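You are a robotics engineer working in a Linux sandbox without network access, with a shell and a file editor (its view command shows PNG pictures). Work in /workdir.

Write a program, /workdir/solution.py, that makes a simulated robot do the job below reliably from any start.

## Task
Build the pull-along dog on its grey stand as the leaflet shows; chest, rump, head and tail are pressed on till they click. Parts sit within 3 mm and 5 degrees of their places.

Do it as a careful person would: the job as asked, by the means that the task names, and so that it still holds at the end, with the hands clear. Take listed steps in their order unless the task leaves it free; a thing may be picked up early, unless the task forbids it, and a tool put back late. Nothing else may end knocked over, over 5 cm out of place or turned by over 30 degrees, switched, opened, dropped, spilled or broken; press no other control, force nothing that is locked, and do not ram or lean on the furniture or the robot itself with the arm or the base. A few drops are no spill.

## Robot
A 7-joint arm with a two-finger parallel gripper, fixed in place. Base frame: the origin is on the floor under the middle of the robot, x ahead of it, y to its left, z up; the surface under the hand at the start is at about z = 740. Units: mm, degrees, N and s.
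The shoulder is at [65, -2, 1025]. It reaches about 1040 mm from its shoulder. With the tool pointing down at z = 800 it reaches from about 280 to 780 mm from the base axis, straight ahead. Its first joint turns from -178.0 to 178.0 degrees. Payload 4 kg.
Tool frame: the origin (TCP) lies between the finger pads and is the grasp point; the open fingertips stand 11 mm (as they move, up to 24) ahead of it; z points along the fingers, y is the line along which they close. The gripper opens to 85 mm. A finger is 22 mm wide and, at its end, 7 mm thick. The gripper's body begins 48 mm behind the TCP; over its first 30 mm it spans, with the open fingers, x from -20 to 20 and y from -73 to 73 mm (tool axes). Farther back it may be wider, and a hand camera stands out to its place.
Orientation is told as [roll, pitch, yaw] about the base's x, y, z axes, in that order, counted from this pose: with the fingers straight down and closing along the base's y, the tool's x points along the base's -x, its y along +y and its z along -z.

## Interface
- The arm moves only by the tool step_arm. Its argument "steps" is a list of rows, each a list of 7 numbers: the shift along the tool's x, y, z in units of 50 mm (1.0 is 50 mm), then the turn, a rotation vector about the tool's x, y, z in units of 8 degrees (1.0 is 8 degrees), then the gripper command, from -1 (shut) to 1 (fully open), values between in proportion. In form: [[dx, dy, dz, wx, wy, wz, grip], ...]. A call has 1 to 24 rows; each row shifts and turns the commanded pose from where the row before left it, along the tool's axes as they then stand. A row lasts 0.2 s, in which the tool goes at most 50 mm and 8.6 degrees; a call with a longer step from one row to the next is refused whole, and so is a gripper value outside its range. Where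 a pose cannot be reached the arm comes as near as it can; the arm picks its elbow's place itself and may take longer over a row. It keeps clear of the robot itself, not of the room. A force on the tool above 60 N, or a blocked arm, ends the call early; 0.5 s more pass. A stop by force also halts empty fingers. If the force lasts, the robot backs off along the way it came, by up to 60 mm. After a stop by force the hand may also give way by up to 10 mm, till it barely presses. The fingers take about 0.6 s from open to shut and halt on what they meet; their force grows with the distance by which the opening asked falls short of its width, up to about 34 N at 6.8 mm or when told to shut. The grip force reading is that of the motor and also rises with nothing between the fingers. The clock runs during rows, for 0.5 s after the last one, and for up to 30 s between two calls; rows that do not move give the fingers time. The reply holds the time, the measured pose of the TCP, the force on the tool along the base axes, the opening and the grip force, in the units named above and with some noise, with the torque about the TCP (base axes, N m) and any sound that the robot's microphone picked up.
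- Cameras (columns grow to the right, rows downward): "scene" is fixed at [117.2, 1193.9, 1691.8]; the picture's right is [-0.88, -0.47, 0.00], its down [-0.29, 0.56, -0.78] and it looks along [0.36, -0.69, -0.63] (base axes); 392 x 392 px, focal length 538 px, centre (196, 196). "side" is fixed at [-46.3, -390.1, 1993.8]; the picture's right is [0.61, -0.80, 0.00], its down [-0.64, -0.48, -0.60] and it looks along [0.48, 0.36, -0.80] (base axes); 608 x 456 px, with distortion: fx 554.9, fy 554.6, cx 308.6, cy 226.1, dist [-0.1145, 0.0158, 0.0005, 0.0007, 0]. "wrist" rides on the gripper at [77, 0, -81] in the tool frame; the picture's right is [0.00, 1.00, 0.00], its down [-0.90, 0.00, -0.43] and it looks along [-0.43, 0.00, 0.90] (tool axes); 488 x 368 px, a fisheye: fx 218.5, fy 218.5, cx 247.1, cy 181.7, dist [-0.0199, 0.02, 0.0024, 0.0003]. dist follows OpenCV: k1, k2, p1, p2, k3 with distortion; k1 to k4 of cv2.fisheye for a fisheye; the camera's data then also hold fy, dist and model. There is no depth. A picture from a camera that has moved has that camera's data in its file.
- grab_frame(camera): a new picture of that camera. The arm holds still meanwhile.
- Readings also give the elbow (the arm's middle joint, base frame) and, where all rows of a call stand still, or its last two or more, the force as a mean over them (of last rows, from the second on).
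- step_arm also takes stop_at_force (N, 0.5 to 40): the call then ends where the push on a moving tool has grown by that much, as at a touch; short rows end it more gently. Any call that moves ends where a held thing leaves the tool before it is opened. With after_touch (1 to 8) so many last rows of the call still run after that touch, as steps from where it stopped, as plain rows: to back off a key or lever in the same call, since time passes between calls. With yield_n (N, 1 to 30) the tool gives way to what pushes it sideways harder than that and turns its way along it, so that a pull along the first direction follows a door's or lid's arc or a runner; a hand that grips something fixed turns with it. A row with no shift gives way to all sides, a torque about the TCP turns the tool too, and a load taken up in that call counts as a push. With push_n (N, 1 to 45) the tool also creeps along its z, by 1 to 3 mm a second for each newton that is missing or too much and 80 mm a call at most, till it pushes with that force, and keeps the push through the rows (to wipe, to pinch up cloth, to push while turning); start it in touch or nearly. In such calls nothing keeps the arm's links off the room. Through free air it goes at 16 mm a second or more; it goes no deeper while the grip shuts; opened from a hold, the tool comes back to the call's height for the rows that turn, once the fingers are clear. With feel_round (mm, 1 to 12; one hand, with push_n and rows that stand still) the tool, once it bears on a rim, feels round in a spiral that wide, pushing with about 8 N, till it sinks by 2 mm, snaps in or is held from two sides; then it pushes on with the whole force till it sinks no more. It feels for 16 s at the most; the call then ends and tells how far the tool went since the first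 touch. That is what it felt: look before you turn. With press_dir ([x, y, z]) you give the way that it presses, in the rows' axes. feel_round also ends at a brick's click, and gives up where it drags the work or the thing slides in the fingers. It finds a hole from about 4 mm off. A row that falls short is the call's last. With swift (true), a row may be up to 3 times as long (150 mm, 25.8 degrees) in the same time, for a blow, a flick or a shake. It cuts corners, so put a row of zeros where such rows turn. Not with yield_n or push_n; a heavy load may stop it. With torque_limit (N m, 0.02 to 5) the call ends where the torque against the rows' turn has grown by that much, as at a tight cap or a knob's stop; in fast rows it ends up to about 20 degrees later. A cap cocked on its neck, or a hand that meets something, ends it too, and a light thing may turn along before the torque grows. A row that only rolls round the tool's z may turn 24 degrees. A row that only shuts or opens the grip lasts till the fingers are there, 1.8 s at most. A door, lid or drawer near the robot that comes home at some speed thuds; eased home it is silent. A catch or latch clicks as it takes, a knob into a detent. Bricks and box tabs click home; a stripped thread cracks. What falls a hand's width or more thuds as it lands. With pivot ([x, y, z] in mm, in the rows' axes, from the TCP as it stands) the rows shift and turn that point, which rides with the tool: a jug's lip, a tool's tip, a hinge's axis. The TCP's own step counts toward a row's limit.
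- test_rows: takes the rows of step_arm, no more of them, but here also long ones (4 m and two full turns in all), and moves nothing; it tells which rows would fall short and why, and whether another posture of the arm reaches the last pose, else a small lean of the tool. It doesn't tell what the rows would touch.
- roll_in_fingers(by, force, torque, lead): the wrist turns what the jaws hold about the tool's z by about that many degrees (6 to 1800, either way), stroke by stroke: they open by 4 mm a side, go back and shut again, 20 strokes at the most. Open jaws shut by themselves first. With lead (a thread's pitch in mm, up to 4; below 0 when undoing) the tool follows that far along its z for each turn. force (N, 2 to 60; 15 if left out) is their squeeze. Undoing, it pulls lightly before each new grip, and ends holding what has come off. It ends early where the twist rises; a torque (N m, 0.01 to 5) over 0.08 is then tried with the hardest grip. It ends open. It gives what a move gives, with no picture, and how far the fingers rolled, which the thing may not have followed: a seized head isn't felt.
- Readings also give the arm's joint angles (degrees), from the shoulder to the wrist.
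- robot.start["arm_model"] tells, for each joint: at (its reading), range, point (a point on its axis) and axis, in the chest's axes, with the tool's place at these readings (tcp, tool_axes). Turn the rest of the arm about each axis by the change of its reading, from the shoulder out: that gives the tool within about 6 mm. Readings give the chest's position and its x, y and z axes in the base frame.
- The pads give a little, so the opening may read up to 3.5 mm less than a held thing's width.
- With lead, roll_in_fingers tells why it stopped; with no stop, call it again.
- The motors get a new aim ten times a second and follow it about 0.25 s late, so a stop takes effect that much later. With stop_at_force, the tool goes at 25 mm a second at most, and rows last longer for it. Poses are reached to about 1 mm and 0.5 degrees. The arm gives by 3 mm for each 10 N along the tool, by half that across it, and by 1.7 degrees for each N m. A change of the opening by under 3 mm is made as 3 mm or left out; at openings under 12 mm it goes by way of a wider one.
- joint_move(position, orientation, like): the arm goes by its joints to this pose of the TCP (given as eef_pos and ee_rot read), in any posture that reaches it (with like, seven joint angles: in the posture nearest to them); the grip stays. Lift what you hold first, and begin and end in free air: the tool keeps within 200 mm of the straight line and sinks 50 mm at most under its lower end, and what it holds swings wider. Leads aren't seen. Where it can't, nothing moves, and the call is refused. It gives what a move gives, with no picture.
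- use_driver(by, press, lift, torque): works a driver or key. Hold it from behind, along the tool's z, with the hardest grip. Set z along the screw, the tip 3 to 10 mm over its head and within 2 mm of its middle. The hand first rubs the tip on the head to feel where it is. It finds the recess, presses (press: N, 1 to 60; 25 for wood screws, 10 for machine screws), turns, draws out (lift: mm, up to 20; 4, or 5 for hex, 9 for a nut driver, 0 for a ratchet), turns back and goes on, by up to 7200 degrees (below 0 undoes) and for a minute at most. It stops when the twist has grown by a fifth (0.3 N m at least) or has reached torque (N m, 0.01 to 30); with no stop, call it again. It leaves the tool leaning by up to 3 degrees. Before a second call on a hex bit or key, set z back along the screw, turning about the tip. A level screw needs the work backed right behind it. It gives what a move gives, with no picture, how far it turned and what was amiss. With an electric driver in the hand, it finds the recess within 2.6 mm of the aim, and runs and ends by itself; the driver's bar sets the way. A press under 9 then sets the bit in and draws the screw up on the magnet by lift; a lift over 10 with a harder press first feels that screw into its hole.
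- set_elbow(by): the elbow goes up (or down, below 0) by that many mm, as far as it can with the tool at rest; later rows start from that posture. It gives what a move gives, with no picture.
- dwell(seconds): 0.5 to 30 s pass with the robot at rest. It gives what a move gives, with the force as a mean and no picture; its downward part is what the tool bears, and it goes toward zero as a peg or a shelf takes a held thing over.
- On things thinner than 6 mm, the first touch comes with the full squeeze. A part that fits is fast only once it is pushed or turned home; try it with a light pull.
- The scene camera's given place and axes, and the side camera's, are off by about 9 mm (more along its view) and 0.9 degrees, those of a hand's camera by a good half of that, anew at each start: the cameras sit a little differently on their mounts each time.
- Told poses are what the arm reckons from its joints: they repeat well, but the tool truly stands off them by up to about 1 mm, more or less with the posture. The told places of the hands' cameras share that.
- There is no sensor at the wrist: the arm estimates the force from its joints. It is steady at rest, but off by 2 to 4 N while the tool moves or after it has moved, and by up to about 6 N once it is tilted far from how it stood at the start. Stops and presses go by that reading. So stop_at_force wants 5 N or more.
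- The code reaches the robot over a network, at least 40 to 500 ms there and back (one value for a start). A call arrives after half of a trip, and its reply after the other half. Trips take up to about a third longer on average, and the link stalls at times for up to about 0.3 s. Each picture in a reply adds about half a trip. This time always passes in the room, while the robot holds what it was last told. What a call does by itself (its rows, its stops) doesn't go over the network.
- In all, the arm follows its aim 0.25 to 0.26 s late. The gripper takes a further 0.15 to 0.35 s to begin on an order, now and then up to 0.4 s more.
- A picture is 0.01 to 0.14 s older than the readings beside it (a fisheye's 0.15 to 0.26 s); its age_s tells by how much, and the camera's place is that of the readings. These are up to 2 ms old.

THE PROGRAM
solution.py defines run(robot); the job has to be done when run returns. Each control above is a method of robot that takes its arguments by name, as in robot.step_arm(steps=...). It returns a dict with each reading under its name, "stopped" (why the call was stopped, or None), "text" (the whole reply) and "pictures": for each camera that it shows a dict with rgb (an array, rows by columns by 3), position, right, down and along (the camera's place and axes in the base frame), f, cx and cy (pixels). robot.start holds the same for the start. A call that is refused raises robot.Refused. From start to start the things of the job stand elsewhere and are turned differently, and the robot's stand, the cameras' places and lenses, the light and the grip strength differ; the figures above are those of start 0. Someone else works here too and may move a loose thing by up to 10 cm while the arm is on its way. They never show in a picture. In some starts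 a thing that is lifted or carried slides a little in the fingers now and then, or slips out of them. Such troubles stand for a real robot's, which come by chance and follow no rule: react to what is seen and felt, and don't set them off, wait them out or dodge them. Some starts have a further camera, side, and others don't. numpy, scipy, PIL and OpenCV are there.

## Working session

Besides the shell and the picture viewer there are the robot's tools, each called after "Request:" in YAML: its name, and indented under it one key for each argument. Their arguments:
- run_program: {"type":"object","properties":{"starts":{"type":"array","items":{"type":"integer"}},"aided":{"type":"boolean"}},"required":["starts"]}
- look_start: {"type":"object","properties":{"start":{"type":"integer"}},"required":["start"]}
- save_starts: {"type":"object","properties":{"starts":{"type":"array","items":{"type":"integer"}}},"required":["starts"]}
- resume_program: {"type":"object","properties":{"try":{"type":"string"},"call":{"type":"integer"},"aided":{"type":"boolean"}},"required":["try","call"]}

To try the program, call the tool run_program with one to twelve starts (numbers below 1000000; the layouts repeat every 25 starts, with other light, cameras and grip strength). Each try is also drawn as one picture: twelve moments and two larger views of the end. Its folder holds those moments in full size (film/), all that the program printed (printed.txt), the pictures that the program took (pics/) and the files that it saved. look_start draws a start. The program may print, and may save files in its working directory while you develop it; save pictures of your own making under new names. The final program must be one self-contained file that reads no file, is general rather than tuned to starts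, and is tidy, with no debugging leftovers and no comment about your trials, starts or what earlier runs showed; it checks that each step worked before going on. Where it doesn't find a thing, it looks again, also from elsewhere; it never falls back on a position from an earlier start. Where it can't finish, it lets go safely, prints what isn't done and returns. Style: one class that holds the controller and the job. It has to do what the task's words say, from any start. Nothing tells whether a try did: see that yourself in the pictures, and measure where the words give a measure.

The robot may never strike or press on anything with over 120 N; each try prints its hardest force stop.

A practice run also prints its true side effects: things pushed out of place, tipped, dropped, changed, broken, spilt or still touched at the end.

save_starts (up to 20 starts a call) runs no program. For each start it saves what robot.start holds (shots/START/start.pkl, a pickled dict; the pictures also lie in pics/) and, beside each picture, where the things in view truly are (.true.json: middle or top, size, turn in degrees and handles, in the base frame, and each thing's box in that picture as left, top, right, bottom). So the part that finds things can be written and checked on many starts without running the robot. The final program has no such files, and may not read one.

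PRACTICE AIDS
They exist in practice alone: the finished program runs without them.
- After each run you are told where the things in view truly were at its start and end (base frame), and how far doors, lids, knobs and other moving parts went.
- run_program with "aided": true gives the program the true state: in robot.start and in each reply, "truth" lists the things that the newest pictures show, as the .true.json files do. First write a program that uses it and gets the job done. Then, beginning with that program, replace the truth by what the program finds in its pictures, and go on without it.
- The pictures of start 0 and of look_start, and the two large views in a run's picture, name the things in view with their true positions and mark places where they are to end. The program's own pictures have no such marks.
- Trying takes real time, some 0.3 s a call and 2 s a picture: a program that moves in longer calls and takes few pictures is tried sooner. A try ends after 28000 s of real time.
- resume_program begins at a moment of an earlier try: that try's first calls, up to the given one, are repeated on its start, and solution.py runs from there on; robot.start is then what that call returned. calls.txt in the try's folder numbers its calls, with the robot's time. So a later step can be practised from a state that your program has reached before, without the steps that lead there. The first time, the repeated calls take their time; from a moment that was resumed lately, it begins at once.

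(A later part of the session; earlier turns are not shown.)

```bash
cd /workdir; grep -v "  shot" runs/025_start133/log.txt | cut -c1-175 | head -40
```

```text
[0 0s] mount_part
[0 0s]   plan tail@[592.8 -40.8 748.1] e=0.70 NONE 
[0 0s] inspect tail@[592.8 -40.8 748.1] e=0.70
[1 1803s]     step_arm3 {} p=[594.3, -19.2, 874.7] F=[1.4, 1.0, -0.7] gap=84.8 gf=0.1 stops so far: 1, the hardest at 60 N
[2 1805s]     step_arm4 {} p=[593.7, -20.0, 1009.0] F=[1.8, -1.1, -1.2] gap=84.8 gf=0.0 stops so far: 1, the hardest at 60 N
[3 1808s]     joint_move0 {} p=[520.1, -17.1, 1039.6] F=[1.7, -0.1, 0.0] gap=84.8 gf=0.0 stops so far: 1, the hardest at 60 N
[4 1811s]     step_arm8 {} p=[593.9, -18.8, 1040.1] F=[0.4, -0.6, -0.7] gap=84.8 gf=0.1 stops so far: 1, the hardest at 60 N
[5 1813s]     step_arm5 {} p=[594.5, -19.3, 873.9] F=[1.3, -1.1, -2.8] gap=84.8 gf=0.1 stops so far: 1, the hardest at 60 N
[6 1814s]     dwell0 {} p=[594.5, -19.4, 874.4] F=[1.2, -0.8, -3.4] gap=84.8 gf=0.1 stops so far: 1, the hardest at 60 N
[8 1819s]     step_arm19 {} p=[564.7, -38.9, 872.7] F=[0.6, -1.6, -2.2] gap=84.8 gf=0.1 stops so far: 1, the hardest at 60 N
[9 1820s]     step_arm2 {} p=[564.3, -38.7, 814.4] F=[0.5, 0.2, -2.0] gap=84.8 gf=0.0 stops so far: 1, the hardest at 60 N
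[10 1822s]     dwell0 {} p=[564.4, -38.7, 814.1] F=[0.3, -0.3, -2.0] gap=84.8 gf=0.0 stops so far: 1, the hardest at 60 N
[12 1828s]     step_arm22 {} p=[593.7, -66.2, 865.0] F=[0.2, 0.3, -1.1] gap=84.8 gf=0.0 stops so far: 1, the hardest at 60 N
[13 1830s]     step_arm7 {} p=[589.5, -94.8, 864.1] F=[0.8, -0.1, -0.4] gap=84.8 gf=0.1 stops so far: 1, the hardest at 60 N
[14 1830s]     step_arm1 {} p=[589.8, -94.3, 864.2] F=[0.8, 0.1, -0.4] gap=84.8 gf=0.1 stops so far: 1, the hardest at 60 N
[15 1831s]     dwell0 {} p=[589.8, -94.3, 864.3] F=[0.7, -0.1, -0.5] gap=84.8 gf=0.0 stops so far: 1, the hardest at 60 N
[16 1831s]   reidentify [v v v] tail@[593.  -38.4 748.1] e=0.70 -> None 7.0s
[16 1831s] explore
[16 1831s] survey 600 90
[17 1840s]     step_arm3 {} p=[589.8, -94.3, 864.2] F=[0.8, -0.1, -0.4] gap=84.8 gf=0.1 stops so far: 1, the hardest at 60 N
[18 1842s]     step_arm4 {} p=[589.4, -93.0, 1009.2] F=[0.1, 0.9, -0.3] gap=84.8 gf=0.1 stops so far: 1, the hardest at 60 N
[19 1845s]     joint_move0 {} p=[514.0, -82.2, 1039.2] F=[0.5, 0.9, -1.3] gap=84.8 gf=0.0 stops so far: 1, the hardest at 60 N
[20 1849s]     step_arm13 {} p=[417.2, -431.8, 1040.4] F=[1.1, 0.5, -0.9] gap=84.8 gf=0.1 stops so far: 1, the hardest at 60 N
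[21 1849s]     step_arm1 {} p=[416.4, -431.3, 1020.9] F=[0.2, 0.3, -1.4] gap=84.8 gf=0.0 stops so far: 1, the hardest at 60 N
[22 1850s]     dwell0 {} p=[416.2, -431.3, 1020.0] F=[0.5, 0.0, -1.5] gap=84.8 gf=0.1 stops so far: 1, the hardest at 60 N
[24 1853s]     step_arm8 {} p=[543.8, -252.6, 1020.7] F=[1.0, -0.5, -1.7] gap=84.8 gf=0.1 stops so far: 1, the hardest at 60 N
[25 1854s]     step_arm1 {} p=[543.7, -254.4, 1019.7] F=[1.9, -1.4, -1.9] gap=84.8 gf=0.0 stops so far: 1, the hardest at 60 N
[26 1855s]     dwell0 {} p=[543.8, -254.3, 1019.9] F=[2.0, -1.3, -1.8] gap=84.8 gf=0.1 stops so far: 1, the hardest at 60 N
[28 1857s]     step_arm9 {} p=[598.3, -41.8, 1020.3] F=[-0.1, -1.0, -1.2] gap=84.8 gf=0.1 stops so far: 1, the hardest at 60 N
[29 1858s]     step_arm1 {} p=[598.7, -41.6, 1020.8] F=[1.5, -0.1, -2.0] gap=84.8 gf=0.1 stops so far: 1, the hardest at 60 N
[30 1859s]     dwell0 {} p=[598.7, -41.6, 1020.8] F=[1.4, -0.1, -2.0] gap=84.8 gf=0.2 stops so far: 1, the hardest at 60 N
[32 1862s]     step_arm9 {} p=[572.6, 175.5, 1021.0] F=[2.2, -0.8, -1.1] gap=84.8 gf=0.1 stops so far: 1, the hardest at 60 N
[33 1863s]     step_arm1 {} p=[574.4, 175.3, 1020.2] F=[0.7, -1.6, -1.7] gap=84.8 gf=0.0 stops so far: 1, the hardest at 60 N
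[34 1864s]     dwell0 {} p=[574.3, 175.3, 1020.4] F=[1.5, -2.0, -1.9] gap=84.8 gf=0.2 stops so far: 1, the hardest at 60 N
[36 1867s]     step_arm10 {} p=[473.0, 369.2, 1019.8] F=[2.6, -1.2, -0.5] gap=84.8 gf=0.1 stops so far: 1, the hardest at 60 N
[37 1868s]     step_arm1 {} p=[472.8, 369.1, 1020.1] F=[2.9, -0.3, -1.0] gap=84.8 gf=0.0 stops so far: 1, the hardest at 60 N
[38 1868s]     dwell0 {} p=[472.8, 369.1, 1020.1] F=[2.8, -0.4, -1.0] gap=84.8 gf=0.0 stops so far: 1, the hardest at 60 N
[39 1868s]   review gone new tail@[834.3 130.2 747.9] e=0.27 missing []
[39 1868s] inspect tail@[723.4  52.8 785.3] e=0.27
[40 1878s]     step_arm3 {} p=[472.8, 369.1, 1020.1] F=[2.8, -0.4, -1.0] gap=84.8 gf=0.0 stops so far: 1, the hardest at 60 N
```

```bash
cd /workdir && ls && ls src dev runs | head -100 && wc -l src/*.py && cat build.sh
```

```text
build.sh
dev
pics
runs
shots
solution.py
src
start0
dev:
ba.py
ba9.npy
base.py
cal.pkl
cal2.pkl
cam.py
cik.py
closeups.py
collect.py
colours.npy
ed.py
endtilt.py
errs.py
ins.py
kin.py
m.png
m2.png
mont.py
off.py
pfit.py
sheet.py
show.py
slips.py
src020
src022
state.py
stats.py
stats2.py
stats3.py
t1.py
t10.py
t11.py
t12.py
t13.py
t14.py
t15.py
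t16.py
t2.py
t3.py
t4.py
t5.py
t6.py
t7.py
t8.py
t9.py
tab.py
tailstat.py
tchain.py
tfind.py
tplan.py
tsweep.py
unused.py
wrap.py

runs:
002_start1
004_start9
005_start9
006_start9
007_start9
008_start10
008_start14
008_start15
008_start19
009_start0
010_start100
010_start101
010_start102
010_start103
010_start104
010_start105
010_start106
010_start107
010_start108
010_start109
010_start110
010_start111
011_start112
011_start113
011_start114
011_start115
011_start116
011_start117
011_start118
011_start119
011_start120
011_start121
011_start122
011_start123
012_start109
013_start109
014_start103
014_start108
014_start109
015_start109
015_start114
015_start115
015_start119
016_start100
   84 src/a_head.py
  202 src/b_models.py
  191 src/b_parts.py
   61 src/c_camera.py
  172 src/d_motion.py
  167 src/e_vision.py
  259 src/f_find.py
  162 src/g_plan.py
  331 src/h_job.py
 1629 total
#!/bin/bash
cd /workdir; cat src/[a-h]_*.py > solution.py
[ "$1" = final ] || { cat dev/wrap.py >> solution.py; echo "$1" >> solution.py; }
python -c "import ast;ast.parse(open('/workdir/solution.py').read())"
```

```bash
cd /workdir && cat src/h_job.py
```

```text
    # ------------------------------------------------------------ handling parts

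    def take(self, part, grasp, width):
        """Grips a part, from just behind its grasp, and lifts it."""
        tool = part.pose @ grasp
        gaps = [min(width + extra, OPEN) for extra in (24, 16, 12)]
        self.set_gap(next((gap for gap in gaps if self.space_at(tool, gap, [part]) > 4), min(width + 8, OPEN)))
        self.move(tool @ pose(-38 * Z))
        self.follow([tool], 10, stop_at_force=10)
        if self.stopped:
            raise RuntimeError(f"the hand met something on its way to the {part.kind}")
        self.set_gap(0)
        if abs(self.gap - width) > 5:
            raise RuntimeError(f"the fingers did not close rightly on the {part.kind}")
        part.pose = part.seat = inverse(self.tool) @ part.pose
        part.held, part.askew, part.width, part.edges, part.views = True, False, self.gap, 0.65, []
        self.load, self.clicked = part, False
        lifted = shifted(self.tool, 40 * Z)
        self.move(within_reach(lifted) if postures(lifted[None])[1][0] > 9 else lifted, stride=15)
        self.measure_load()

    def release(self):
        """Opens the fingers a little and draws them back."""
        if self.load is not None:
            self.load.pose, self.load.held = self.tool @ self.load.pose, False
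        self.load = None
        self.set_gap(min(self.gap + 9, OPEN))
        self.move(self.tool @ pose(-BACK_OFF * Z), stride=20)
        self.set_gap(OPEN)

    def fit_dog(self, views):
        """Fits the chassis and what is clicked onto it, which has a little play on the stand."""
        rigid = [item for item in self.items if item.built and (item.kind == "chassis" or item.clicked)]
        rigid = rigid or [self.find("stand")]
        base, before = rigid[0], rigid[0].pose
        self.fit(views, [(rigid, SETTLED)])
        level = resting(base.model, Z, middle_of(base), bearing(base.pose[:3, 0]), before[2, 3])
        for item in rigid[1:] + [base]:
            item.pose = level @ inverse(base.pose) @ item.pose

    def measure_load(self, at_dog=False):
        """Measures how the part sits in the fingers, and where the dog is, in one picture."""
        part, view = self.load, self.look()
        self.check_load()
        if at_dog:
            self.fit_dog([view])

        def fitted(start, **options):
            part.pose = start
            edges = self.fit([view], [([part], PARTS[part.kind].play)], **options)[0]
            shown = len(self.outline(view, part, self.items + [view.hand]).points)
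            return SimpleNamespace(pose=part.pose, edges=edges, merit=edges ** 2 * shown)

        def pinched(T):
            pads = hand_model(round(self.gap) - 4)[:2]
            return all(space_between([pad], np.eye(4), part.model, T) < 0 for pad in pads)

        best = fitted(part.seat)
        if best.edges < 0.8 * part.edges:  # it may have slid or tipped between the pads
            pivot = (tip_ahead(self.gap) - 6) * Z
            starts = [shifted(part.seat, (x, 0, z)) for x in range(-36, 37, 6) for z in range(-6, 31, 6)]
            starts += [pose(pivot, turn * Y) @ shifted(part.seat, -pivot) for turn in range(-45, 46, 10)
                       if part.kind != "wheels"]
            rough = [fitted(start, reaches=(8, 3)) for start in starts if pinched(start)]
            rough.sort(key=lambda trial: -trial.merit)
            other = max([fitted(trial.pose) for trial in rough[:4]] + [best], key=lambda trial: trial.merit)
            if other.merit > 2 * best.merit and other.edges > 0.45 and pinched(other.pose):
                best, part.seat = other, other.pose
        part.pose, part.edges = best.pose, max(best.edges, 0.9 * part.edges)
        return best.edges

    def put_down(self, target, rest):
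        """Lowers the held part onto the table at the target, where it will come to rest in the other pose."""
        part = self.load
        self.travel(shifted(target @ inverse(part.pose), 40 * Z))
        self.measure_load()
        aim = target @ inverse(part.pose)
        self.follow([shifted(aim, 25 * Z), shifted(aim, -0.5 * Z)], 4, stop_at_force=6)
        self.release()
        part.pose = rest

    def clear_away(self, part):
        """Moves a loose part to a free spot."""
        step = self.fetch(part)
        self.put_down(step.target, step.rest)

    def sweep(self, part):
        """Drags a part that no grasp reaches into the open."""
        found = self.plan_sweep(part)
        if found is None:
            raise RuntimeError(f"there is no grasp for the {part.kind}")
        tool, by = found
        self.set_gap(0)
        self.travel(shifted(tool, 12 * Z) @ pose(-BACK_OFF * Z))
        self.follow([shifted(tool, 12 * Z), shifted(tool, -2 * Z)], 3, stop_at_force=6)
        start = shifted(self.tool, -1.5 * Z) if self.stopped else self.tool
        self.follow([start, shifted(start, by)], 5, stop_at_force=14)
        part.pose = shifted(part.pose, (self.tool @ pose(tip_ahead(0) * Z))[:3, 3] * (1, 1, 0)
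                            + 20 * unit(by) - middle_of(part) * (1, 1, 0))
        self.move(shifted(self.tool, -4 * unit(by)) @ pose(-BACK_OFF * Z), stride=20)
        return self.inspect(part)

    def choose(self, kind):
        """The loose part of a kind that lies nearest to the stand."""
        if not self.loose(kind):
            self.explore()
        if not self.loose(kind):
            raise RuntimeError(f"the {kind} could not be found")
        return min(self.loose(kind), key=lambda item: np.linalg.norm(middle_of(item) - self.goal_of(0)[:3, 3]))

    def fetch(self, part, goals=()):
        """Takes a part in a grasp that suits one of the goals, or else a free spot, and gives the plan for it.

        On the way the part is regrasped or swept into the open, and others are cleared away, as needed.
        """
        studied = None
        for _ in range(14):
            part = part if part in self.items else self.choose(part.kind)
            step = self.plan(part, goals)
            if step is None:
                if part is not studied:
                    part = studied = self.inspect(part) or part
                elif other := self.blocker(part, goals):
                    self.clear_away(other)
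                else:
                    part = studied = self.sweep(part) or part
                continue
            self.set_gap(OPEN)
            self.travel(part.pose @ step.grasp @ pose(-BACK_OFF * Z))
            before, view = thing(part.kind, part.pose), self.look()
            found = self.reidentify([view] + (part.views if self.presence(part, [view]) > 1 else []), part)
            if found is not None and (found.edges < 0.55 or self.setbacks > 1) and len(found.views) < 3:
                part = self.inspect(found) or part
            elif not self.review([view], found) and found is part and same_pose(part, before, 6, 8):
                self.take(part, step.grasp, step.width)
                if step.last:
                    return step
                self.put_down(step.target, step.rest)
                studied = None
            elif part.kind in self.missing() and found is None:
                raise RuntimeError(f"the {part.kind} could not be made out from close by")
            else:
                part = found or part
        raise RuntimeError(f"the {part.kind} could not be brought into a fitting grasp")

    def press(self, force, **options):
        """Pushes straight down with a force."""
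        self.send([np.zeros(6)] * 5, push_n=force, press_dir=(-self.tool[2, :3]).tolist(), **options)

    def line_up(self, place, hover):
        """Brings the held part to hover over its place. It and the dog are measured anew after each move."""
        part = self.load
        for _ in range(4):
            if self.measure_load(at_dog=True) < 0.25:
                raise RuntimeError(f"the {part.kind} cannot be seen well in the fingers")
            seated = place() @ inverse(part.pose)
            target = shifted(seated, hover)
            if self.is_at(target, 1.5, 1.5):
                break
            if not self.is_at(target, 60, 15) or self.space_at(seated, self.gap) < -3:
                raise RuntimeError(f"the {part.kind} shifted too far in the fingers")
            self.follow([target], 5, stop_at_force=10)
            if self.stopped or not self.is_at(target, 4, 2.5):
                raise RuntimeError(f"the {part.kind} could not be brought over its place")

    def insert(self, number, spin):
        """Lines the held part up over its place, feels for the opening and pushes the part in."""
        part, facts = self.load, PARTS[self.load.kind]
        hover, swerve = (facts.entry + 6) * Z, self.goal_of(number)[:3, :3] @ facts.swerve

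        def place(by=(0, 0, 0)):
            return shifted(self.goal_of(number) @ spin, by)

        def proud():
            x, y, z = (self.tool @ part.pose - place())[:3, 3]
            return z if np.hypot(x, y) < 4.5 else facts.entry

        self.travel(place(hover + swerve + 22 * Z) @ inverse(part.pose))
        for attempt in range(3):
            self.line_up(place, hover + swerve)
            aside = 1.3 * (attempt > 1) * heading(self.chance.uniform(0, 360))
            self.follow([place(aside + by) @ inverse(part.pose) for by in (hover, -1.5 * Z)], 2.5, stop_at_force=7)
            if proud() > facts.entry - 5:
                self.press(10, feel_round=4)
            if not self.clicked:
                self.measure_load()
            for force in (18, 30, 45) if facts.press_at else (12,):
                if not self.clicked and (-3 if facts.press_at else 2) < proud() < facts.entry - 5:
                    self.press(force)
            if self.clicked or proud() < min(facts.entry - 6, 6):
                return self.release()
            self.move(shifted(self.tool, (place(hover) - self.tool @ part.pose)[2, 3] * Z), stride=8)
        raise RuntimeError(f"the {part.kind} did not go in")

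    def press_home(self, part):
        """Presses a part that is in its place, but has not clicked, with the shut fingertips."""
        tips = apply(part.pose, PARTS[part.kind].press_at)
        tools = [upright_tool(tips + tip_ahead(0) * Z, yaw) for yaw in range(0, 360, 30)]
        tool = min(tools, key=lambda T: postures(T[None])[1][0] - self.space_at(T, 0, [part]))
        self.set_gap(0)
        self.travel(shifted(tool, 25 * Z))
        self.follow([shifted(tool, -15 * Z)], 4, stop_at_force=8)
        for force in (30, 45):
            if not self.clicked:
                self.press(force)
        self.move(shifted(tool, 50 * Z))
        self.set_gap(OPEN)

    def misfit(self, part, views):
        """How far a part is from where it is thought to be, in mm (5 degrees count as 3); inf if not seen there."""
        trial = thing(part.kind, part.pose)
        self.forget(part)
        edges = self.fit(views, [([trial], FREE / 2)])[0]
        self.items.append(part)
        shift = np.linalg.norm(middle_of(trial) - middle_of(part))
        turn = np.linalg.norm(turn_of(inverse(part.pose) @ trial.pose))
        return max(shift, turn * 3 / 5) if edges > 0.4 else np.inf

    def check_dog(self):
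        """Looks at the dog from all sides. A part that is not held down and has left its place is loose again."""
        views = self.look_round(apply(self.goal_of(0), 40 * Z), 230)
        self.fit_dog(views)
        for part in sorted([item for item in self.items if item.step is not None], key=lambda item: -item.step):
            covered = any(space_between(part.model, shifted(part.pose, 12 * Z), item.model, item.pose) < -1
                          for item in self.items if item.step is not None and item.step > part.step)
            if not part.clicked and not covered and self.misfit(part, views) > 5:
                part.built, part.step = False, None
                self.inspect(part)

    # ------------------------------------------------------------ the job

    def get_bearings(self):
        """Finds the stand and the parts."""
        if self.find("stand") is None or not self.find("stand").built:
            views = self.survey()
            if self.find("stand") is None:
                raise RuntimeError("the stand was not found")
            views, stand = self.calibrate(views), self.find("stand")
            for part in self.loose():
                if space_between(part.model, part.pose, stand.model, stand.pose) < 12:  # it may lean on the stand
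                    self.reidentify(views, part, askew=True)
            self.search(views, askew=True)

    def steps_left(self):
        return [number for number in range(len(STEPS)) if all(item.step != number for item in self.items)]

    def mount_part(self):
        """Does the first step of the leaflet that is still open."""
        if self.setbacks and len(self.steps_left()) < len(STEPS):
            self.check_dog()
        number = self.steps_left()[0]
        kind = STEPS[number][0]
        for _ in range(6):
            if set(self.missing()) - {"leaflet"}:
                self.explore()
            other = self.in_the_way(number)
            if other is None:
                break
            self.clear_away(other)
        goal = self.goal_of(number)
        spin = inverse(goal) @ self.fetch(self.choose(kind), list(goal @ PARTS[kind].alike)).target
        part = self.load
        self.insert(number, spin)
        if PARTS[kind].press_at and not self.clicked and self.misfit(part, [self.look()]) < 6:
            self.press_home(part)
        part.pose = self.goal_of(number) @ spin
        if not self.clicked and (PARTS[kind].press_at or self.misfit(part, [self.look()]) > 5):
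            if self.misfit(part, self.look_round(middle_of(part), 190)) > 4:
                self.inspect(part)
                raise RuntimeError(f"the {kind} did not end up in place")
        part.built, part.step, part.clicked = True, number, self.clicked

    def recover(self):
        """After a setback: sets down what is still held, and gets the hand clear."""
        if self.load is not None:
            self.set_gap(0)
            if self.gap < 3:
                self.forget(self.load)
                self.load = None
        if self.load is None:
            return self.release()
        part = self.load
        part.width = self.gap
        self.move(shifted(self.tool, 30 * Z), stride=15)
        let_go, rests = self.placings(part)
        grasps = PARTS[part.kind].alike @ inverse(part.pose)
        costs = self.grasp_costs(let_go, grasps, np.full(len(grasps), self.gap), 0)
        at, grasp = np.unravel_index(np.argmin(costs), costs.shape)
        tool = let_go[at] @ grasps[grasp]
        if np.isinf(costs.min()):
            tool = upright_tool(tool[:3, 3], bearing(tool[:3, 3]) + 180)
            body = np.r_[apply(part.pose, corners_of(part.model)), corners_of(hand_model(round(self.gap)))]
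            tool = shifted(tool, (TABLE_Z + 1 - apply(tool, body)[:, 2].min()) * Z)
        self.put_down(tool @ part.pose, rests[at])
        self.inspect(part)

    def let_go(self):
        """Lowers whatever is still held till it touches, and opens the hand."""
        if self.load is not None:
            self.follow([shifted(self.tool, (TABLE_Z - self.tool[2, 3]) * Z)], 5, stop_at_force=6)
        self.release()

    def persist(self, action):
        """Tries something till it works, a few times at most. Tells whether it did."""
        for self.setbacks in range(10):
            try:
                if self.setbacks:
                    self.recover()
                action()
                return True
            except (RuntimeError, self.robot.Refused) as trouble:
                print(f"Setback: {trouble}")
        return False

    def build(self):
        """Does the whole job, draws the hand clear and tells what is not done."""
        going = self.persist(self.get_bearings)
        for _ in range(2 * len(STEPS)):
            if going and self.steps_left():
                going = self.persist(self.mount_part) and (self.steps_left() or self.persist(self.check_dog))
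        if not going and not self.persist(self.recover):
            self.persist(self.let_go)
        self.persist(self.straighten)
        left = [STEPS[number][0] for number in self.steps_left()]
        left += [f"the click of the {item.kind}" for item in self.items
                 if item.step is not None and PARTS[item.kind].press_at and not item.clicked]
        print(f"Not done: {', '.join(left)}." if left else "The dog is built.")


def run(robot):
    DogBuilder(robot).build()
```

```bash
cd /workdir && cat src/a_head.py src/d_motion.py src/g_plan.py
```

```text
"""Builds the pull-along dog on its stand.

Every part has a model made of convex solids. The wrist camera finds the parts by matching these
models to its pictures, a planner chooses grasps (and regrasps on the table, where a part lies the
wrong way or far out), and each part is measured again in the fingers before it is put in place.
Units are mm, degrees and N; a pose is a 4 x 4 matrix, in the base frame unless told otherwise.
"""
import itertools
from collections import Counter
from functools import lru_cache
from types import SimpleNamespace

import cv2
import numpy as np
from scipy.ndimage import maximum_filter1d
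from scipy.spatial import ConvexHull, cKDTree
from scipy.spatial.transform import Rotation

TABLE_Z = 740.0
X, Y, Z = np.eye(3)
DOWN = np.diag([-1.0, 1.0, -1.0])  # the tool's axes at roll = pitch = yaw = 0


# ---------------------------------------------------------------- poses

def pose(place=(0, 0, 0), turn=(0, 0, 0)):
    """The pose at a place, turned by a rotation vector in degrees or by a matrix."""
    T = np.eye(4)
    turn = np.asarray(turn, float)
    T[:3, :3] = turn if turn.ndim == 2 else Rotation.from_rotvec(turn, degrees=True).as_matrix()
    T[:3, 3] = place
    return T


def inverse(T):
    return pose(-T[:3, :3].T @ T[:3, 3], T[:3, :3].T)


def apply(T, points):
    return np.asarray(points, float) @ T[:3, :3].T + T[:3, 3]


def shifted(T, by):
    return pose(by) @ T


def turn_of(R):
    """The rotation vector of a matrix or pose, in degrees."""
    return Rotation.from_matrix(R[:3, :3]).as_rotvec(degrees=True)


def unit(v):
    v = np.asarray(v, float)
    return v / (np.linalg.norm(v, axis=-1, keepdims=True) + 1e-12)


def angle(a, b):
    return np.degrees(np.arccos(np.clip(np.sum(unit(a) * unit(b), axis=-1), -1, 1)))


def heading(degrees):
    return np.array([np.cos(np.radians(degrees)), np.sin(np.radians(degrees)), 0.0])


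def bearing(v):
    return float(np.degrees(np.arctan2(v[1], v[0])))


def swing(a, b):
    """The least turn that takes direction a to direction b, as a pose."""
    axis = np.cross(unit(a), unit(b))
    if np.linalg.norm(axis) < 1e-6:
        axis = np.cross(a, Y if abs(unit(a)[1]) < 0.9 else X)
    return pose(turn=unit(axis) * angle(a, b))


def between(a, b, share):
    return shifted(a, share * (b - a)[:3, 3]) @ pose(turn=share * turn_of(inverse(a) @ b))


def upright_tool(place, yaw):
    return pose(place, yaw * Z) @ pose(turn=DOWN)


# ---------------------------------------------------------------- the robot at work

OPEN = 85.0
REGRASP = 12.0  # the cost of putting a part down and taking it anew
BACK_OFF = 55.0  # how far behind a grasp the hand stops to look
LYING = np.array([8, 8, 0.4, 0.3, 0.3, 8.0])  # how far off a pose may be: three shifts, three turns
FREE = np.array([6, 6, 6, 8, 8, 8.0])
SETTLED = np.array([1.5, 1.5, 0.4, 0.2, 0.2, 0.8])
MOUNT = np.array([5, 5, 8, 0.5, 0.5, 0.5])


class DogBuilder:
    """Controls the arm and builds the dog. A step that goes amiss raises RuntimeError and is tried anew."""

    def __init__(self, robot):
        self.robot = robot
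        self.mount = np.eye(4)  # where the wrist camera truly sits, in the frame that is told for it
        self.items = []
        self.load = None
        self.grip = 1.0
        self.clicked = False
        self.setbacks = 0
        self.chance = np.random.default_rng(0)
        self.read(robot.start)

    def find(self, kind):
        return next((item for item in self.items if item.kind == kind), None)

    def forget(self, *gone):
        self.items = [item for item in self.items if item not in gone]

    # ------------------------------------------------------------ moving

    def read(self, reply):
        turn = Rotation.from_euler("xyz", reply["ee_rot"], degrees=True).as_matrix()
        self.tool = pose(reply["eef_pos"], turn @ DOWN)
        self.joints = np.array(reply["joint angles"], float)
        self.gap = reply["finger_gap"]
        self.stopped = reply.get("stopped")
        heard = reply.get("text", "").partition("heard:")[2].split("\n")[0]
        self.clicked |= "snap" in heard or "click" in heard
        if self.load is not None and not self.clicked and "left the tool" in (self.stopped or ""):
            lost, self.load = self.load, None
            self.forget(lost)
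            raise RuntimeError(f"the {lost.kind} slipped out of the fingers")

    def is_at(self, target, shift, turn):
        off = inverse(self.tool) @ target
        return np.linalg.norm(off[:3, 3]) < shift and np.linalg.norm(turn_of(off)) < turn

    def follow(self, waypoints, stride=40.0, **options):
        """Goes through the waypoints in straight rows, till a call is stopped."""
        path = []
        for a, b in zip([self.tool] + waypoints, waypoints):
            count = int(max(np.linalg.norm((b - a)[:3, 3]) / stride, np.linalg.norm(turn_of(inverse(a) @ b)) / 7)) + 1
            path += [between(a, b, (i + 1) / count) for i in range(count)]
        for first in range(0, len(path), 22):
            part = path[first:first + 22]
            steps = [inverse(a) @ b for a, b in zip([self.tool] + part, part)]
            rows = [np.r_[T[:3, 3] / 50, turn_of(T) / 8] for T in steps]
            pieces = int(max(np.linalg.norm(rows[0][:3]), np.linalg.norm(rows[0][3:])) / 0.98) + 1
            if pieces > 3:
                raise RuntimeError("the arm fell short of its path")
            self.send([rows[0] / pieces] * pieces + rows[1:], **options)
            if self.stopped:
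                break

    def send(self, rows, **options):
        steps = [[float(v) for v in row] + [self.grip] for row in rows]
        self.read(self.robot.step_arm(steps=steps, **options))

    def move(self, *waypoints, stride=40.0):
        """A move through free air."""
        self.follow(list(waypoints), stride)
        if self.stopped:
            raise RuntimeError(f"a move was stopped: {self.stopped}")
        self.check_load()

    def set_gap(self, gap):
        self.grip = float(np.clip(2 * gap / OPEN - 1, -1, 1))
        self.send([np.zeros(6)] * 3)

    def check_load(self):
        if self.load is not None and self.gap < self.load.width - 5:
            raise RuntimeError(f"the {self.load.kind} slipped out of the fingers")

    def space_at(self, tool, gap, ignore=(), load=None):
        """How far the hand at this pose, and what it holds, is from everything else."""
        hand = hand_model(round(gap))
        bodies = [(hand[:4], tool, 4), (hand[4:] + WRIST, tool, -3)]
        if load is not None:
            bodies.append((load.model, tool @ load.pose, 4))
        space = 25.0
        for model, T, leeway in bodies:
            points = apply(T, probes_of(model))
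            space = min(space, points[:, 2].min() - TABLE_Z + leeway)
            for item in self.items:
                if space > 0 and not item.held and item not in ignore:
                    reach = np.linalg.norm(np.ptp(corners_of(item.model), axis=0)) / 2 + 25
                    if ((points - middle_of(item)) ** 2).sum(1).min() < reach ** 2:
                        space = min(space, space_between(item.model, item.pose, model, T))
        return space

    def route(self, target, joints, margin):
        """A way to the target that keeps the margin and turns as the joints allow. What is held stays low."""
        def space(tool):
            return self.space_at(tool, max(self.gap, 1), load=self.load)

        def at_height(tool, z):
            return within_reach(shifted(tool, (z - tool[2, 3]) * Z))

        def least_height(tool, z):
            if self.load is not None:
                lowest = apply(tool @ self.load.pose, corners_of(self.load.model))[:, 2].min()
                z = max(z, TABLE_Z + 55 + tool[2, 3] - lowest)
            while z < 1200 and (room := space(at_height(tool, z))) < margin:
                z += max(margin - room, 12)
            return z

        shares = np.linspace(0, 1, int(np.abs(joints - self.joints).max() / 4) + 4)
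        swept = [tool_at(self.joints + f * (joints - self.joints)) for f in shares]
        start, end = self.tool[:3, 3] - swept[0][:3, 3], target[:3, 3] - swept[-1][:3, 3]
        swept = [shifted(T, start + f * (end - start)) for T, f in zip(swept, shares)]
        floors = np.full(len(shares), max(self.tool[2, 3], target[2, 3]) if self.load is None else TABLE_Z)
        floors[[0, -1]] = np.maximum(floors[[0, -1]], (self.tool[2, 3], target[2, 3]))
        leaving, arriving = min(space(self.tool) - 2, margin), min(space(target) - 2, margin)
        routes = []
        for pull in (0, 70, 140):
            path = [shifted(T, -pull * np.sin(np.pi * f) ** 0.5 * unit(T[:3, 3] * (1, 1, 0)))
                    for T, f in zip(swept, shares)]
            heights = maximum_filter1d([least_height(T, z) for T, z in zip(path, floors)], 3)
            way = np.cumsum(np.r_[0, np.linalg.norm(np.diff(np.array(path)[:, :2, 3], axis=0), axis=1) + 8])
            heights = (heights - 1.5 * np.abs(way - way[:, None])).max(1)
            path = [at_height(T, z) for T, z in zip(path, heights)]
            ends = [(space(between(a, b, f)) - wanted) * margin / max(wanted, 4) for f in (0.25, 0.5, 0.75)
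                    for a, b, wanted in ((self.tool, path[0], leaving), (path[-1], target, arriving))]
            spare = min(ends + [0.0 if np.isfinite(postures(np.array(path))[1]).all() else -6.0])
            if spare > 4 - margin and heights.max() < 1200:
                routes.append((heights.max() + pull - 30 * spare, path))
            if spare == 0 and heights.max() < max(floors.max(), 930) + 70:
                break
        if not routes:
            raise RuntimeError("there is no free way")
        return min(routes, key=lambda route: route[0])[1]

    def travel(self, target):
        """Takes the hand, and what it holds, over everything in between to the target."""
        joints, strain = (a[0] for a in postures(target[None]))
        if np.isinf(strain):
            raise RuntimeError("a place is out of reach")
        if self.load is None and abs(self.joints[2]) > 28:
            self.straighten()
        self.move(*self.route(target, joints, 18), stride=40 if self.load is None else 24)
        for _ in range(3):
            self.move(target)
            if self.is_at(target, 4, 2.5):
                return
        raise RuntimeError("the arm fell short of its aim")

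    def straighten(self):
        """Brings the elbow back up, high over the table."""
        side = np.clip(bearing(self.tool[:3, 3]), -45, 45)
        self.move(shifted(self.tool, max(1010 - self.tool[2, 3], 0) * Z))
        home = upright_tool(520 * heading(side) + 1040 * Z, side + (90 if self.joints[6] < 0 else -90))
        angles = Rotation.from_matrix(home[:3, :3] @ DOWN).as_euler("xyz", degrees=True)
        self.read(self.robot.joint_move(position=home[:3, 3].tolist(), orientation=angles.tolist(),
                                        like=postures(home[None])[0][0].tolist()))

    def look(self):
        self.read(self.robot.dwell(seconds=0.5))
        return self.make_view(self.robot.grab_frame(camera="wrist")["pictures"]["wrist"], self.tool, self.gap)

    # ------------------------------------------------------------ choosing grasps

    def comfort(self, part, spots):
        """How good places on the table are for a part: roomy, in easy reach and away from the edge."""
        stand = self.find("stand")
        x, y, _ = (spots - stand.pose[:3, 3]).T
        from_edge = np.minimum(x + 375, 635 - np.abs(y + 15))
        room = np.full(len(spots), np.linalg.norm(np.ptp(corners_of(part.model), axis=0)) / 2 + 90)
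        for item in self.items:
            if item is not part:
                apart = cKDTree(apply(item.pose, probes_of(item.model))[:, :2]).query(spots[:, :2])[0]
                room = np.minimum(room, apart - (35 if item is stand else 0))
        return room + np.interp(from_edge, (90, 110, 260), (-300, -30, 0)) - 0.1 * np.abs(np.hypot(*spots.T[:2]) - 510)

    def free_spots(self, part):
        """Two good places on the table, not far from the part."""
        here = middle_of(part) if not part.held else self.tool[:3, 3]
        spots = np.array([r * heading(a) for r in range(400, 660, 25) for a in range(-56, 57, 3)])
        merit = self.comfort(part, spots) - 0.06 * np.linalg.norm((spots - here)[:, :2], axis=1)
        first = spots[np.argmax(merit)]
        return first, spots[np.argmax(merit - 99 * (np.linalg.norm(spots - first, axis=1) < 130))]

    def placings(self, part):
        """The poses in which a part can be let go on the table, and those in which it then comes to rest."""
        let_go = [(resting(part.model, up, spot, yaw), then) for spot in self.free_spots(part)
                  for up, then in PARTS[part.kind].placings for yaw in range(0, 360, 20)]
        return [T for T, _ in let_go], [tipped(part.model, T, then) for T, then in let_go]

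    @staticmethod
    def grasp_costs(poses, grasps, widths, costs, care=1, lean=65.0):
        """What each grasp costs with the part at each pose; `care` weighs a poor grip and a tilted hand."""
        tools = np.reshape(poses, (-1, 1, 4, 4)) @ grasps
        x, y, z, height = np.moveaxis(tools[..., 2, :], -1, 0)
        tilt = np.degrees(np.arccos(np.clip(-z, -1, 1)))
        tips = height + z * tip_ahead(widths) - 9 * np.abs(x) - (widths / 2 + 11) * np.abs(y)
        likely = (tilt < lean) & (tips > TABLE_Z + 1.2)
        likely[likely] = (tools[likely, 2, :3] @ corners_of(WRIST).T).min(1) + height[likely] > TABLE_Z + 5
        total = np.full(tilt.shape, np.inf)
        total[likely] = postures(tools[likely])[1] + care * (tilt[likely] / 22) ** 2
        return total + care * costs

    def crowding(self, tool, width, part):
        """What it costs to take or leave a part with the hand there: inf where the hand has no room."""
        back, up = tool @ pose(-BACK_OFF * Z), shifted(tool, 40 * Z)
        space = 8.0
        for T, gap in ((tool, width), (tool, width + 8), (tool @ pose(-20 * Z), width + 8),
                       (shifted(tool, 20 * Z), width), (up, width), (back, OPEN)):
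            space = min(space, self.space_at(T, min(gap, OPEN), [part]) - (6 if T is back else 0))
            if space < 1:
                return np.inf
        return (8 - space) ** 2 / 8 + postures(np.array([back, up]))[1].max() / 2

    def plan(self, part, goals=()):
        """The next grasp for a part, on its way to one of the goals or else to a free spot; None if there is none.

        The cheapest chain of grasps and placings is checked for room, link by link, till one holds.
        """
        grasps, widths, _ = choice = grasps_of(part.kind)
        let_go, rests = self.placings(part)
        count = len(rests)
        poses = [rests + [part.pose], let_go + list(goals)]  # where it is taken, and where it is left
        taking = self.grasp_costs(poses[0], *choice) + 3 * self.setbacks * self.chance.random(len(grasps))
        leaving = self.grasp_costs(let_go, *choice)
        leaving += [[angle(a[2, :3], b[2, :3]) / 4] for a, b in zip(let_go, rests)]
        if goals:
            leaving = np.vstack([leaving, self.grasp_costs(goals, *choice, 4, PARTS[part.kind].lean)])
        costs, checked, known = (taking, leaving), set(), {}
        for _ in range(1500):
            after = np.r_[np.full(count, np.inf if goals else 0.0), np.zeros(len(leaving) - count)]
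            onward = (leaving + after[:, None]).min(0)
            for _ in range(4 if goals else 0):
                after[:count] = REGRASP + (taking[:count] + onward).min(1)
                onward = (leaving + after[:, None]).min(0)
            if np.isinf(taking[count] + onward).all():
                break
            chain, at = [], count
            while not chain or goals and at < count:
                grasp = np.argmin(taking[at] + onward)
                chain += [(0, at, grasp), (1, at := np.argmin(leaving[:, grasp] + after), grasp)]
            if checked.issuperset(chain):
                _, at, grasp = chain[1]
                return SimpleNamespace(grasp=grasps[grasp], width=widths[grasp], target=poses[1][at],
                                       rest=rests[at] if at < count else None, last=len(chain) == 2)
            for side, at, grasp in set(chain) - checked:
                tool = poses[side][at] @ grasps[grasp]
                key = (tool.round(1) + 0.0).tobytes()
                known[key] = known[key] if key in known else self.crowding(tool, widths[grasp], part)
                costs[side][at, grasp] += known[key]
                checked.add((side, at, grasp))
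        return None

    def plan_sweep(self, part):
        """Where the shut fingertips are set, behind a part or on top of it, and by how much they then drag it."""
        pads, middle = hand_model(0)[:2], middle_of(part)
        near = [item for item in self.items
                if item is not part and distance_to(item.model, apply(inverse(item.pose), [middle]), 130) < 130]

        def space(model, T):
            return min([space_between(model, T, item.model, item.pose) for item in near] + [25])

        ways = np.array([60 * heading(a) for a in range(0, 360, 15)])
        gains = self.comfort(part, middle + ways) - self.comfort(part, middle[None])
        least = min(space(part.model, part.pose), 0) - 1
        ways = [(by, gain) for by, gain in zip(ways, gains) if gain > 3
                and all(space(part.model, shifted(part.pose, f * by + Z)) > least for f in (0.1, 0.25, 0.5, 1))]
        best, most = None, -np.inf
        for by, gain in ways * (2500 // max(len(ways), 1)):
            behind, tilt, side, yaw = self.chance.uniform(0, (0.7, 55, 360, 360))
            tool = pose(turn=tilt * heading(side)) @ upright_tool((0, 0, 0), yaw)
            tool = shifted(tool, middle - behind * by - apply(tool, tip_ahead(0) * Z))
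            tool = shifted(tool, (TABLE_Z + 4 - apply(tool, corners_of(pads))[:, 2].min()) * Z)
            merit = gain / 4 - tilt / 10 - postures(tool[None])[1][0]
            while merit > most and (lack := -min(space_between(pads, tool, part.model, part.pose),
                                                 space(pads, tool) - 4)) > 0:
                tool, merit = shifted(tool, max(lack, 1) * Z), merit - 2 * max(lack, 1)
            drag = [shifted(tool, f * (1 + behind) * by - 2 * Z) for f in np.linspace(0, 1, 9)]
            if (merit > most and any(space_between(pads, T, part.model, part.pose) < -1.5 for T in drag[:4])
                    and all(self.space_at(T, 0, [part]) > 1.5 for T in drag[::2])
                    and all(self.space_at(shifted(tool, 12 * Z) @ pose(-back * Z), 0) > 3 for back in (0, 20, BACK_OFF))):
                best, most = (tool, (1 + behind) * by), merit
        return best

    def goal_of(self, number):
        """Where the part of a step belongs, on the dog as far as it is built."""
        _, host, place = STEPS[number]
        built = next((item for item in self.items if item.kind == host and item.built), None)
        return (built.pose if built else self.goal_of([kind for kind, _, _ in STEPS].index(host))) @ place

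    def in_the_way(self, number):
        """A loose part that lies where this or a later step goes, or that such a step would shut in."""
        kinds, known = [kind for kind, _, _ in STEPS], self.items
        for item in self.loose():
            toward = (middle_of(item) - self.goal_of(0)[:3, 3]) * (1, 1, 0)
            if np.linalg.norm(toward) > 220:
                continue
            own = max(n for n, kind in enumerate(kinds) if kind == item.kind)
            ghosts = [thing(kinds[n], self.goal_of(n)) for n in range(number, own)]
            if any(space_between(g.model, g.pose, item.model, item.pose) < 6 for g in ghosts):
                return item
            self.items = [other for other in known if other is item or other not in self.loose()]
            self.items += [thing(g.kind, shifted(g.pose, 6 * unit(toward))) for g in ghosts]
            shut_in = ghosts and self.plan(item) is None
            self.items = known
            if shut_in:
                return item
        return None

    def blocker(self, part, goals):
        """The loose part that most likely keeps the hand from a part or from its goal."""
        def apart(item):
            tree = cKDTree(apply(item.pose, probes_of(item.model)))
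            return min(tree.query(apply(T, probes_of(part.model)))[0].min() for T in [part.pose, *goals[:1]])

        near = sorted([item for item in self.loose() if item is not part and apart(item) < 90], key=apart)
        for item in near:
            self.forget(item)
            step = self.plan(part, goals)
            self.items.append(item)
            if step is not None and self.plan(item) is not None:
                return item
        return next((item for item in near if self.plan(item) is not None), None)
```

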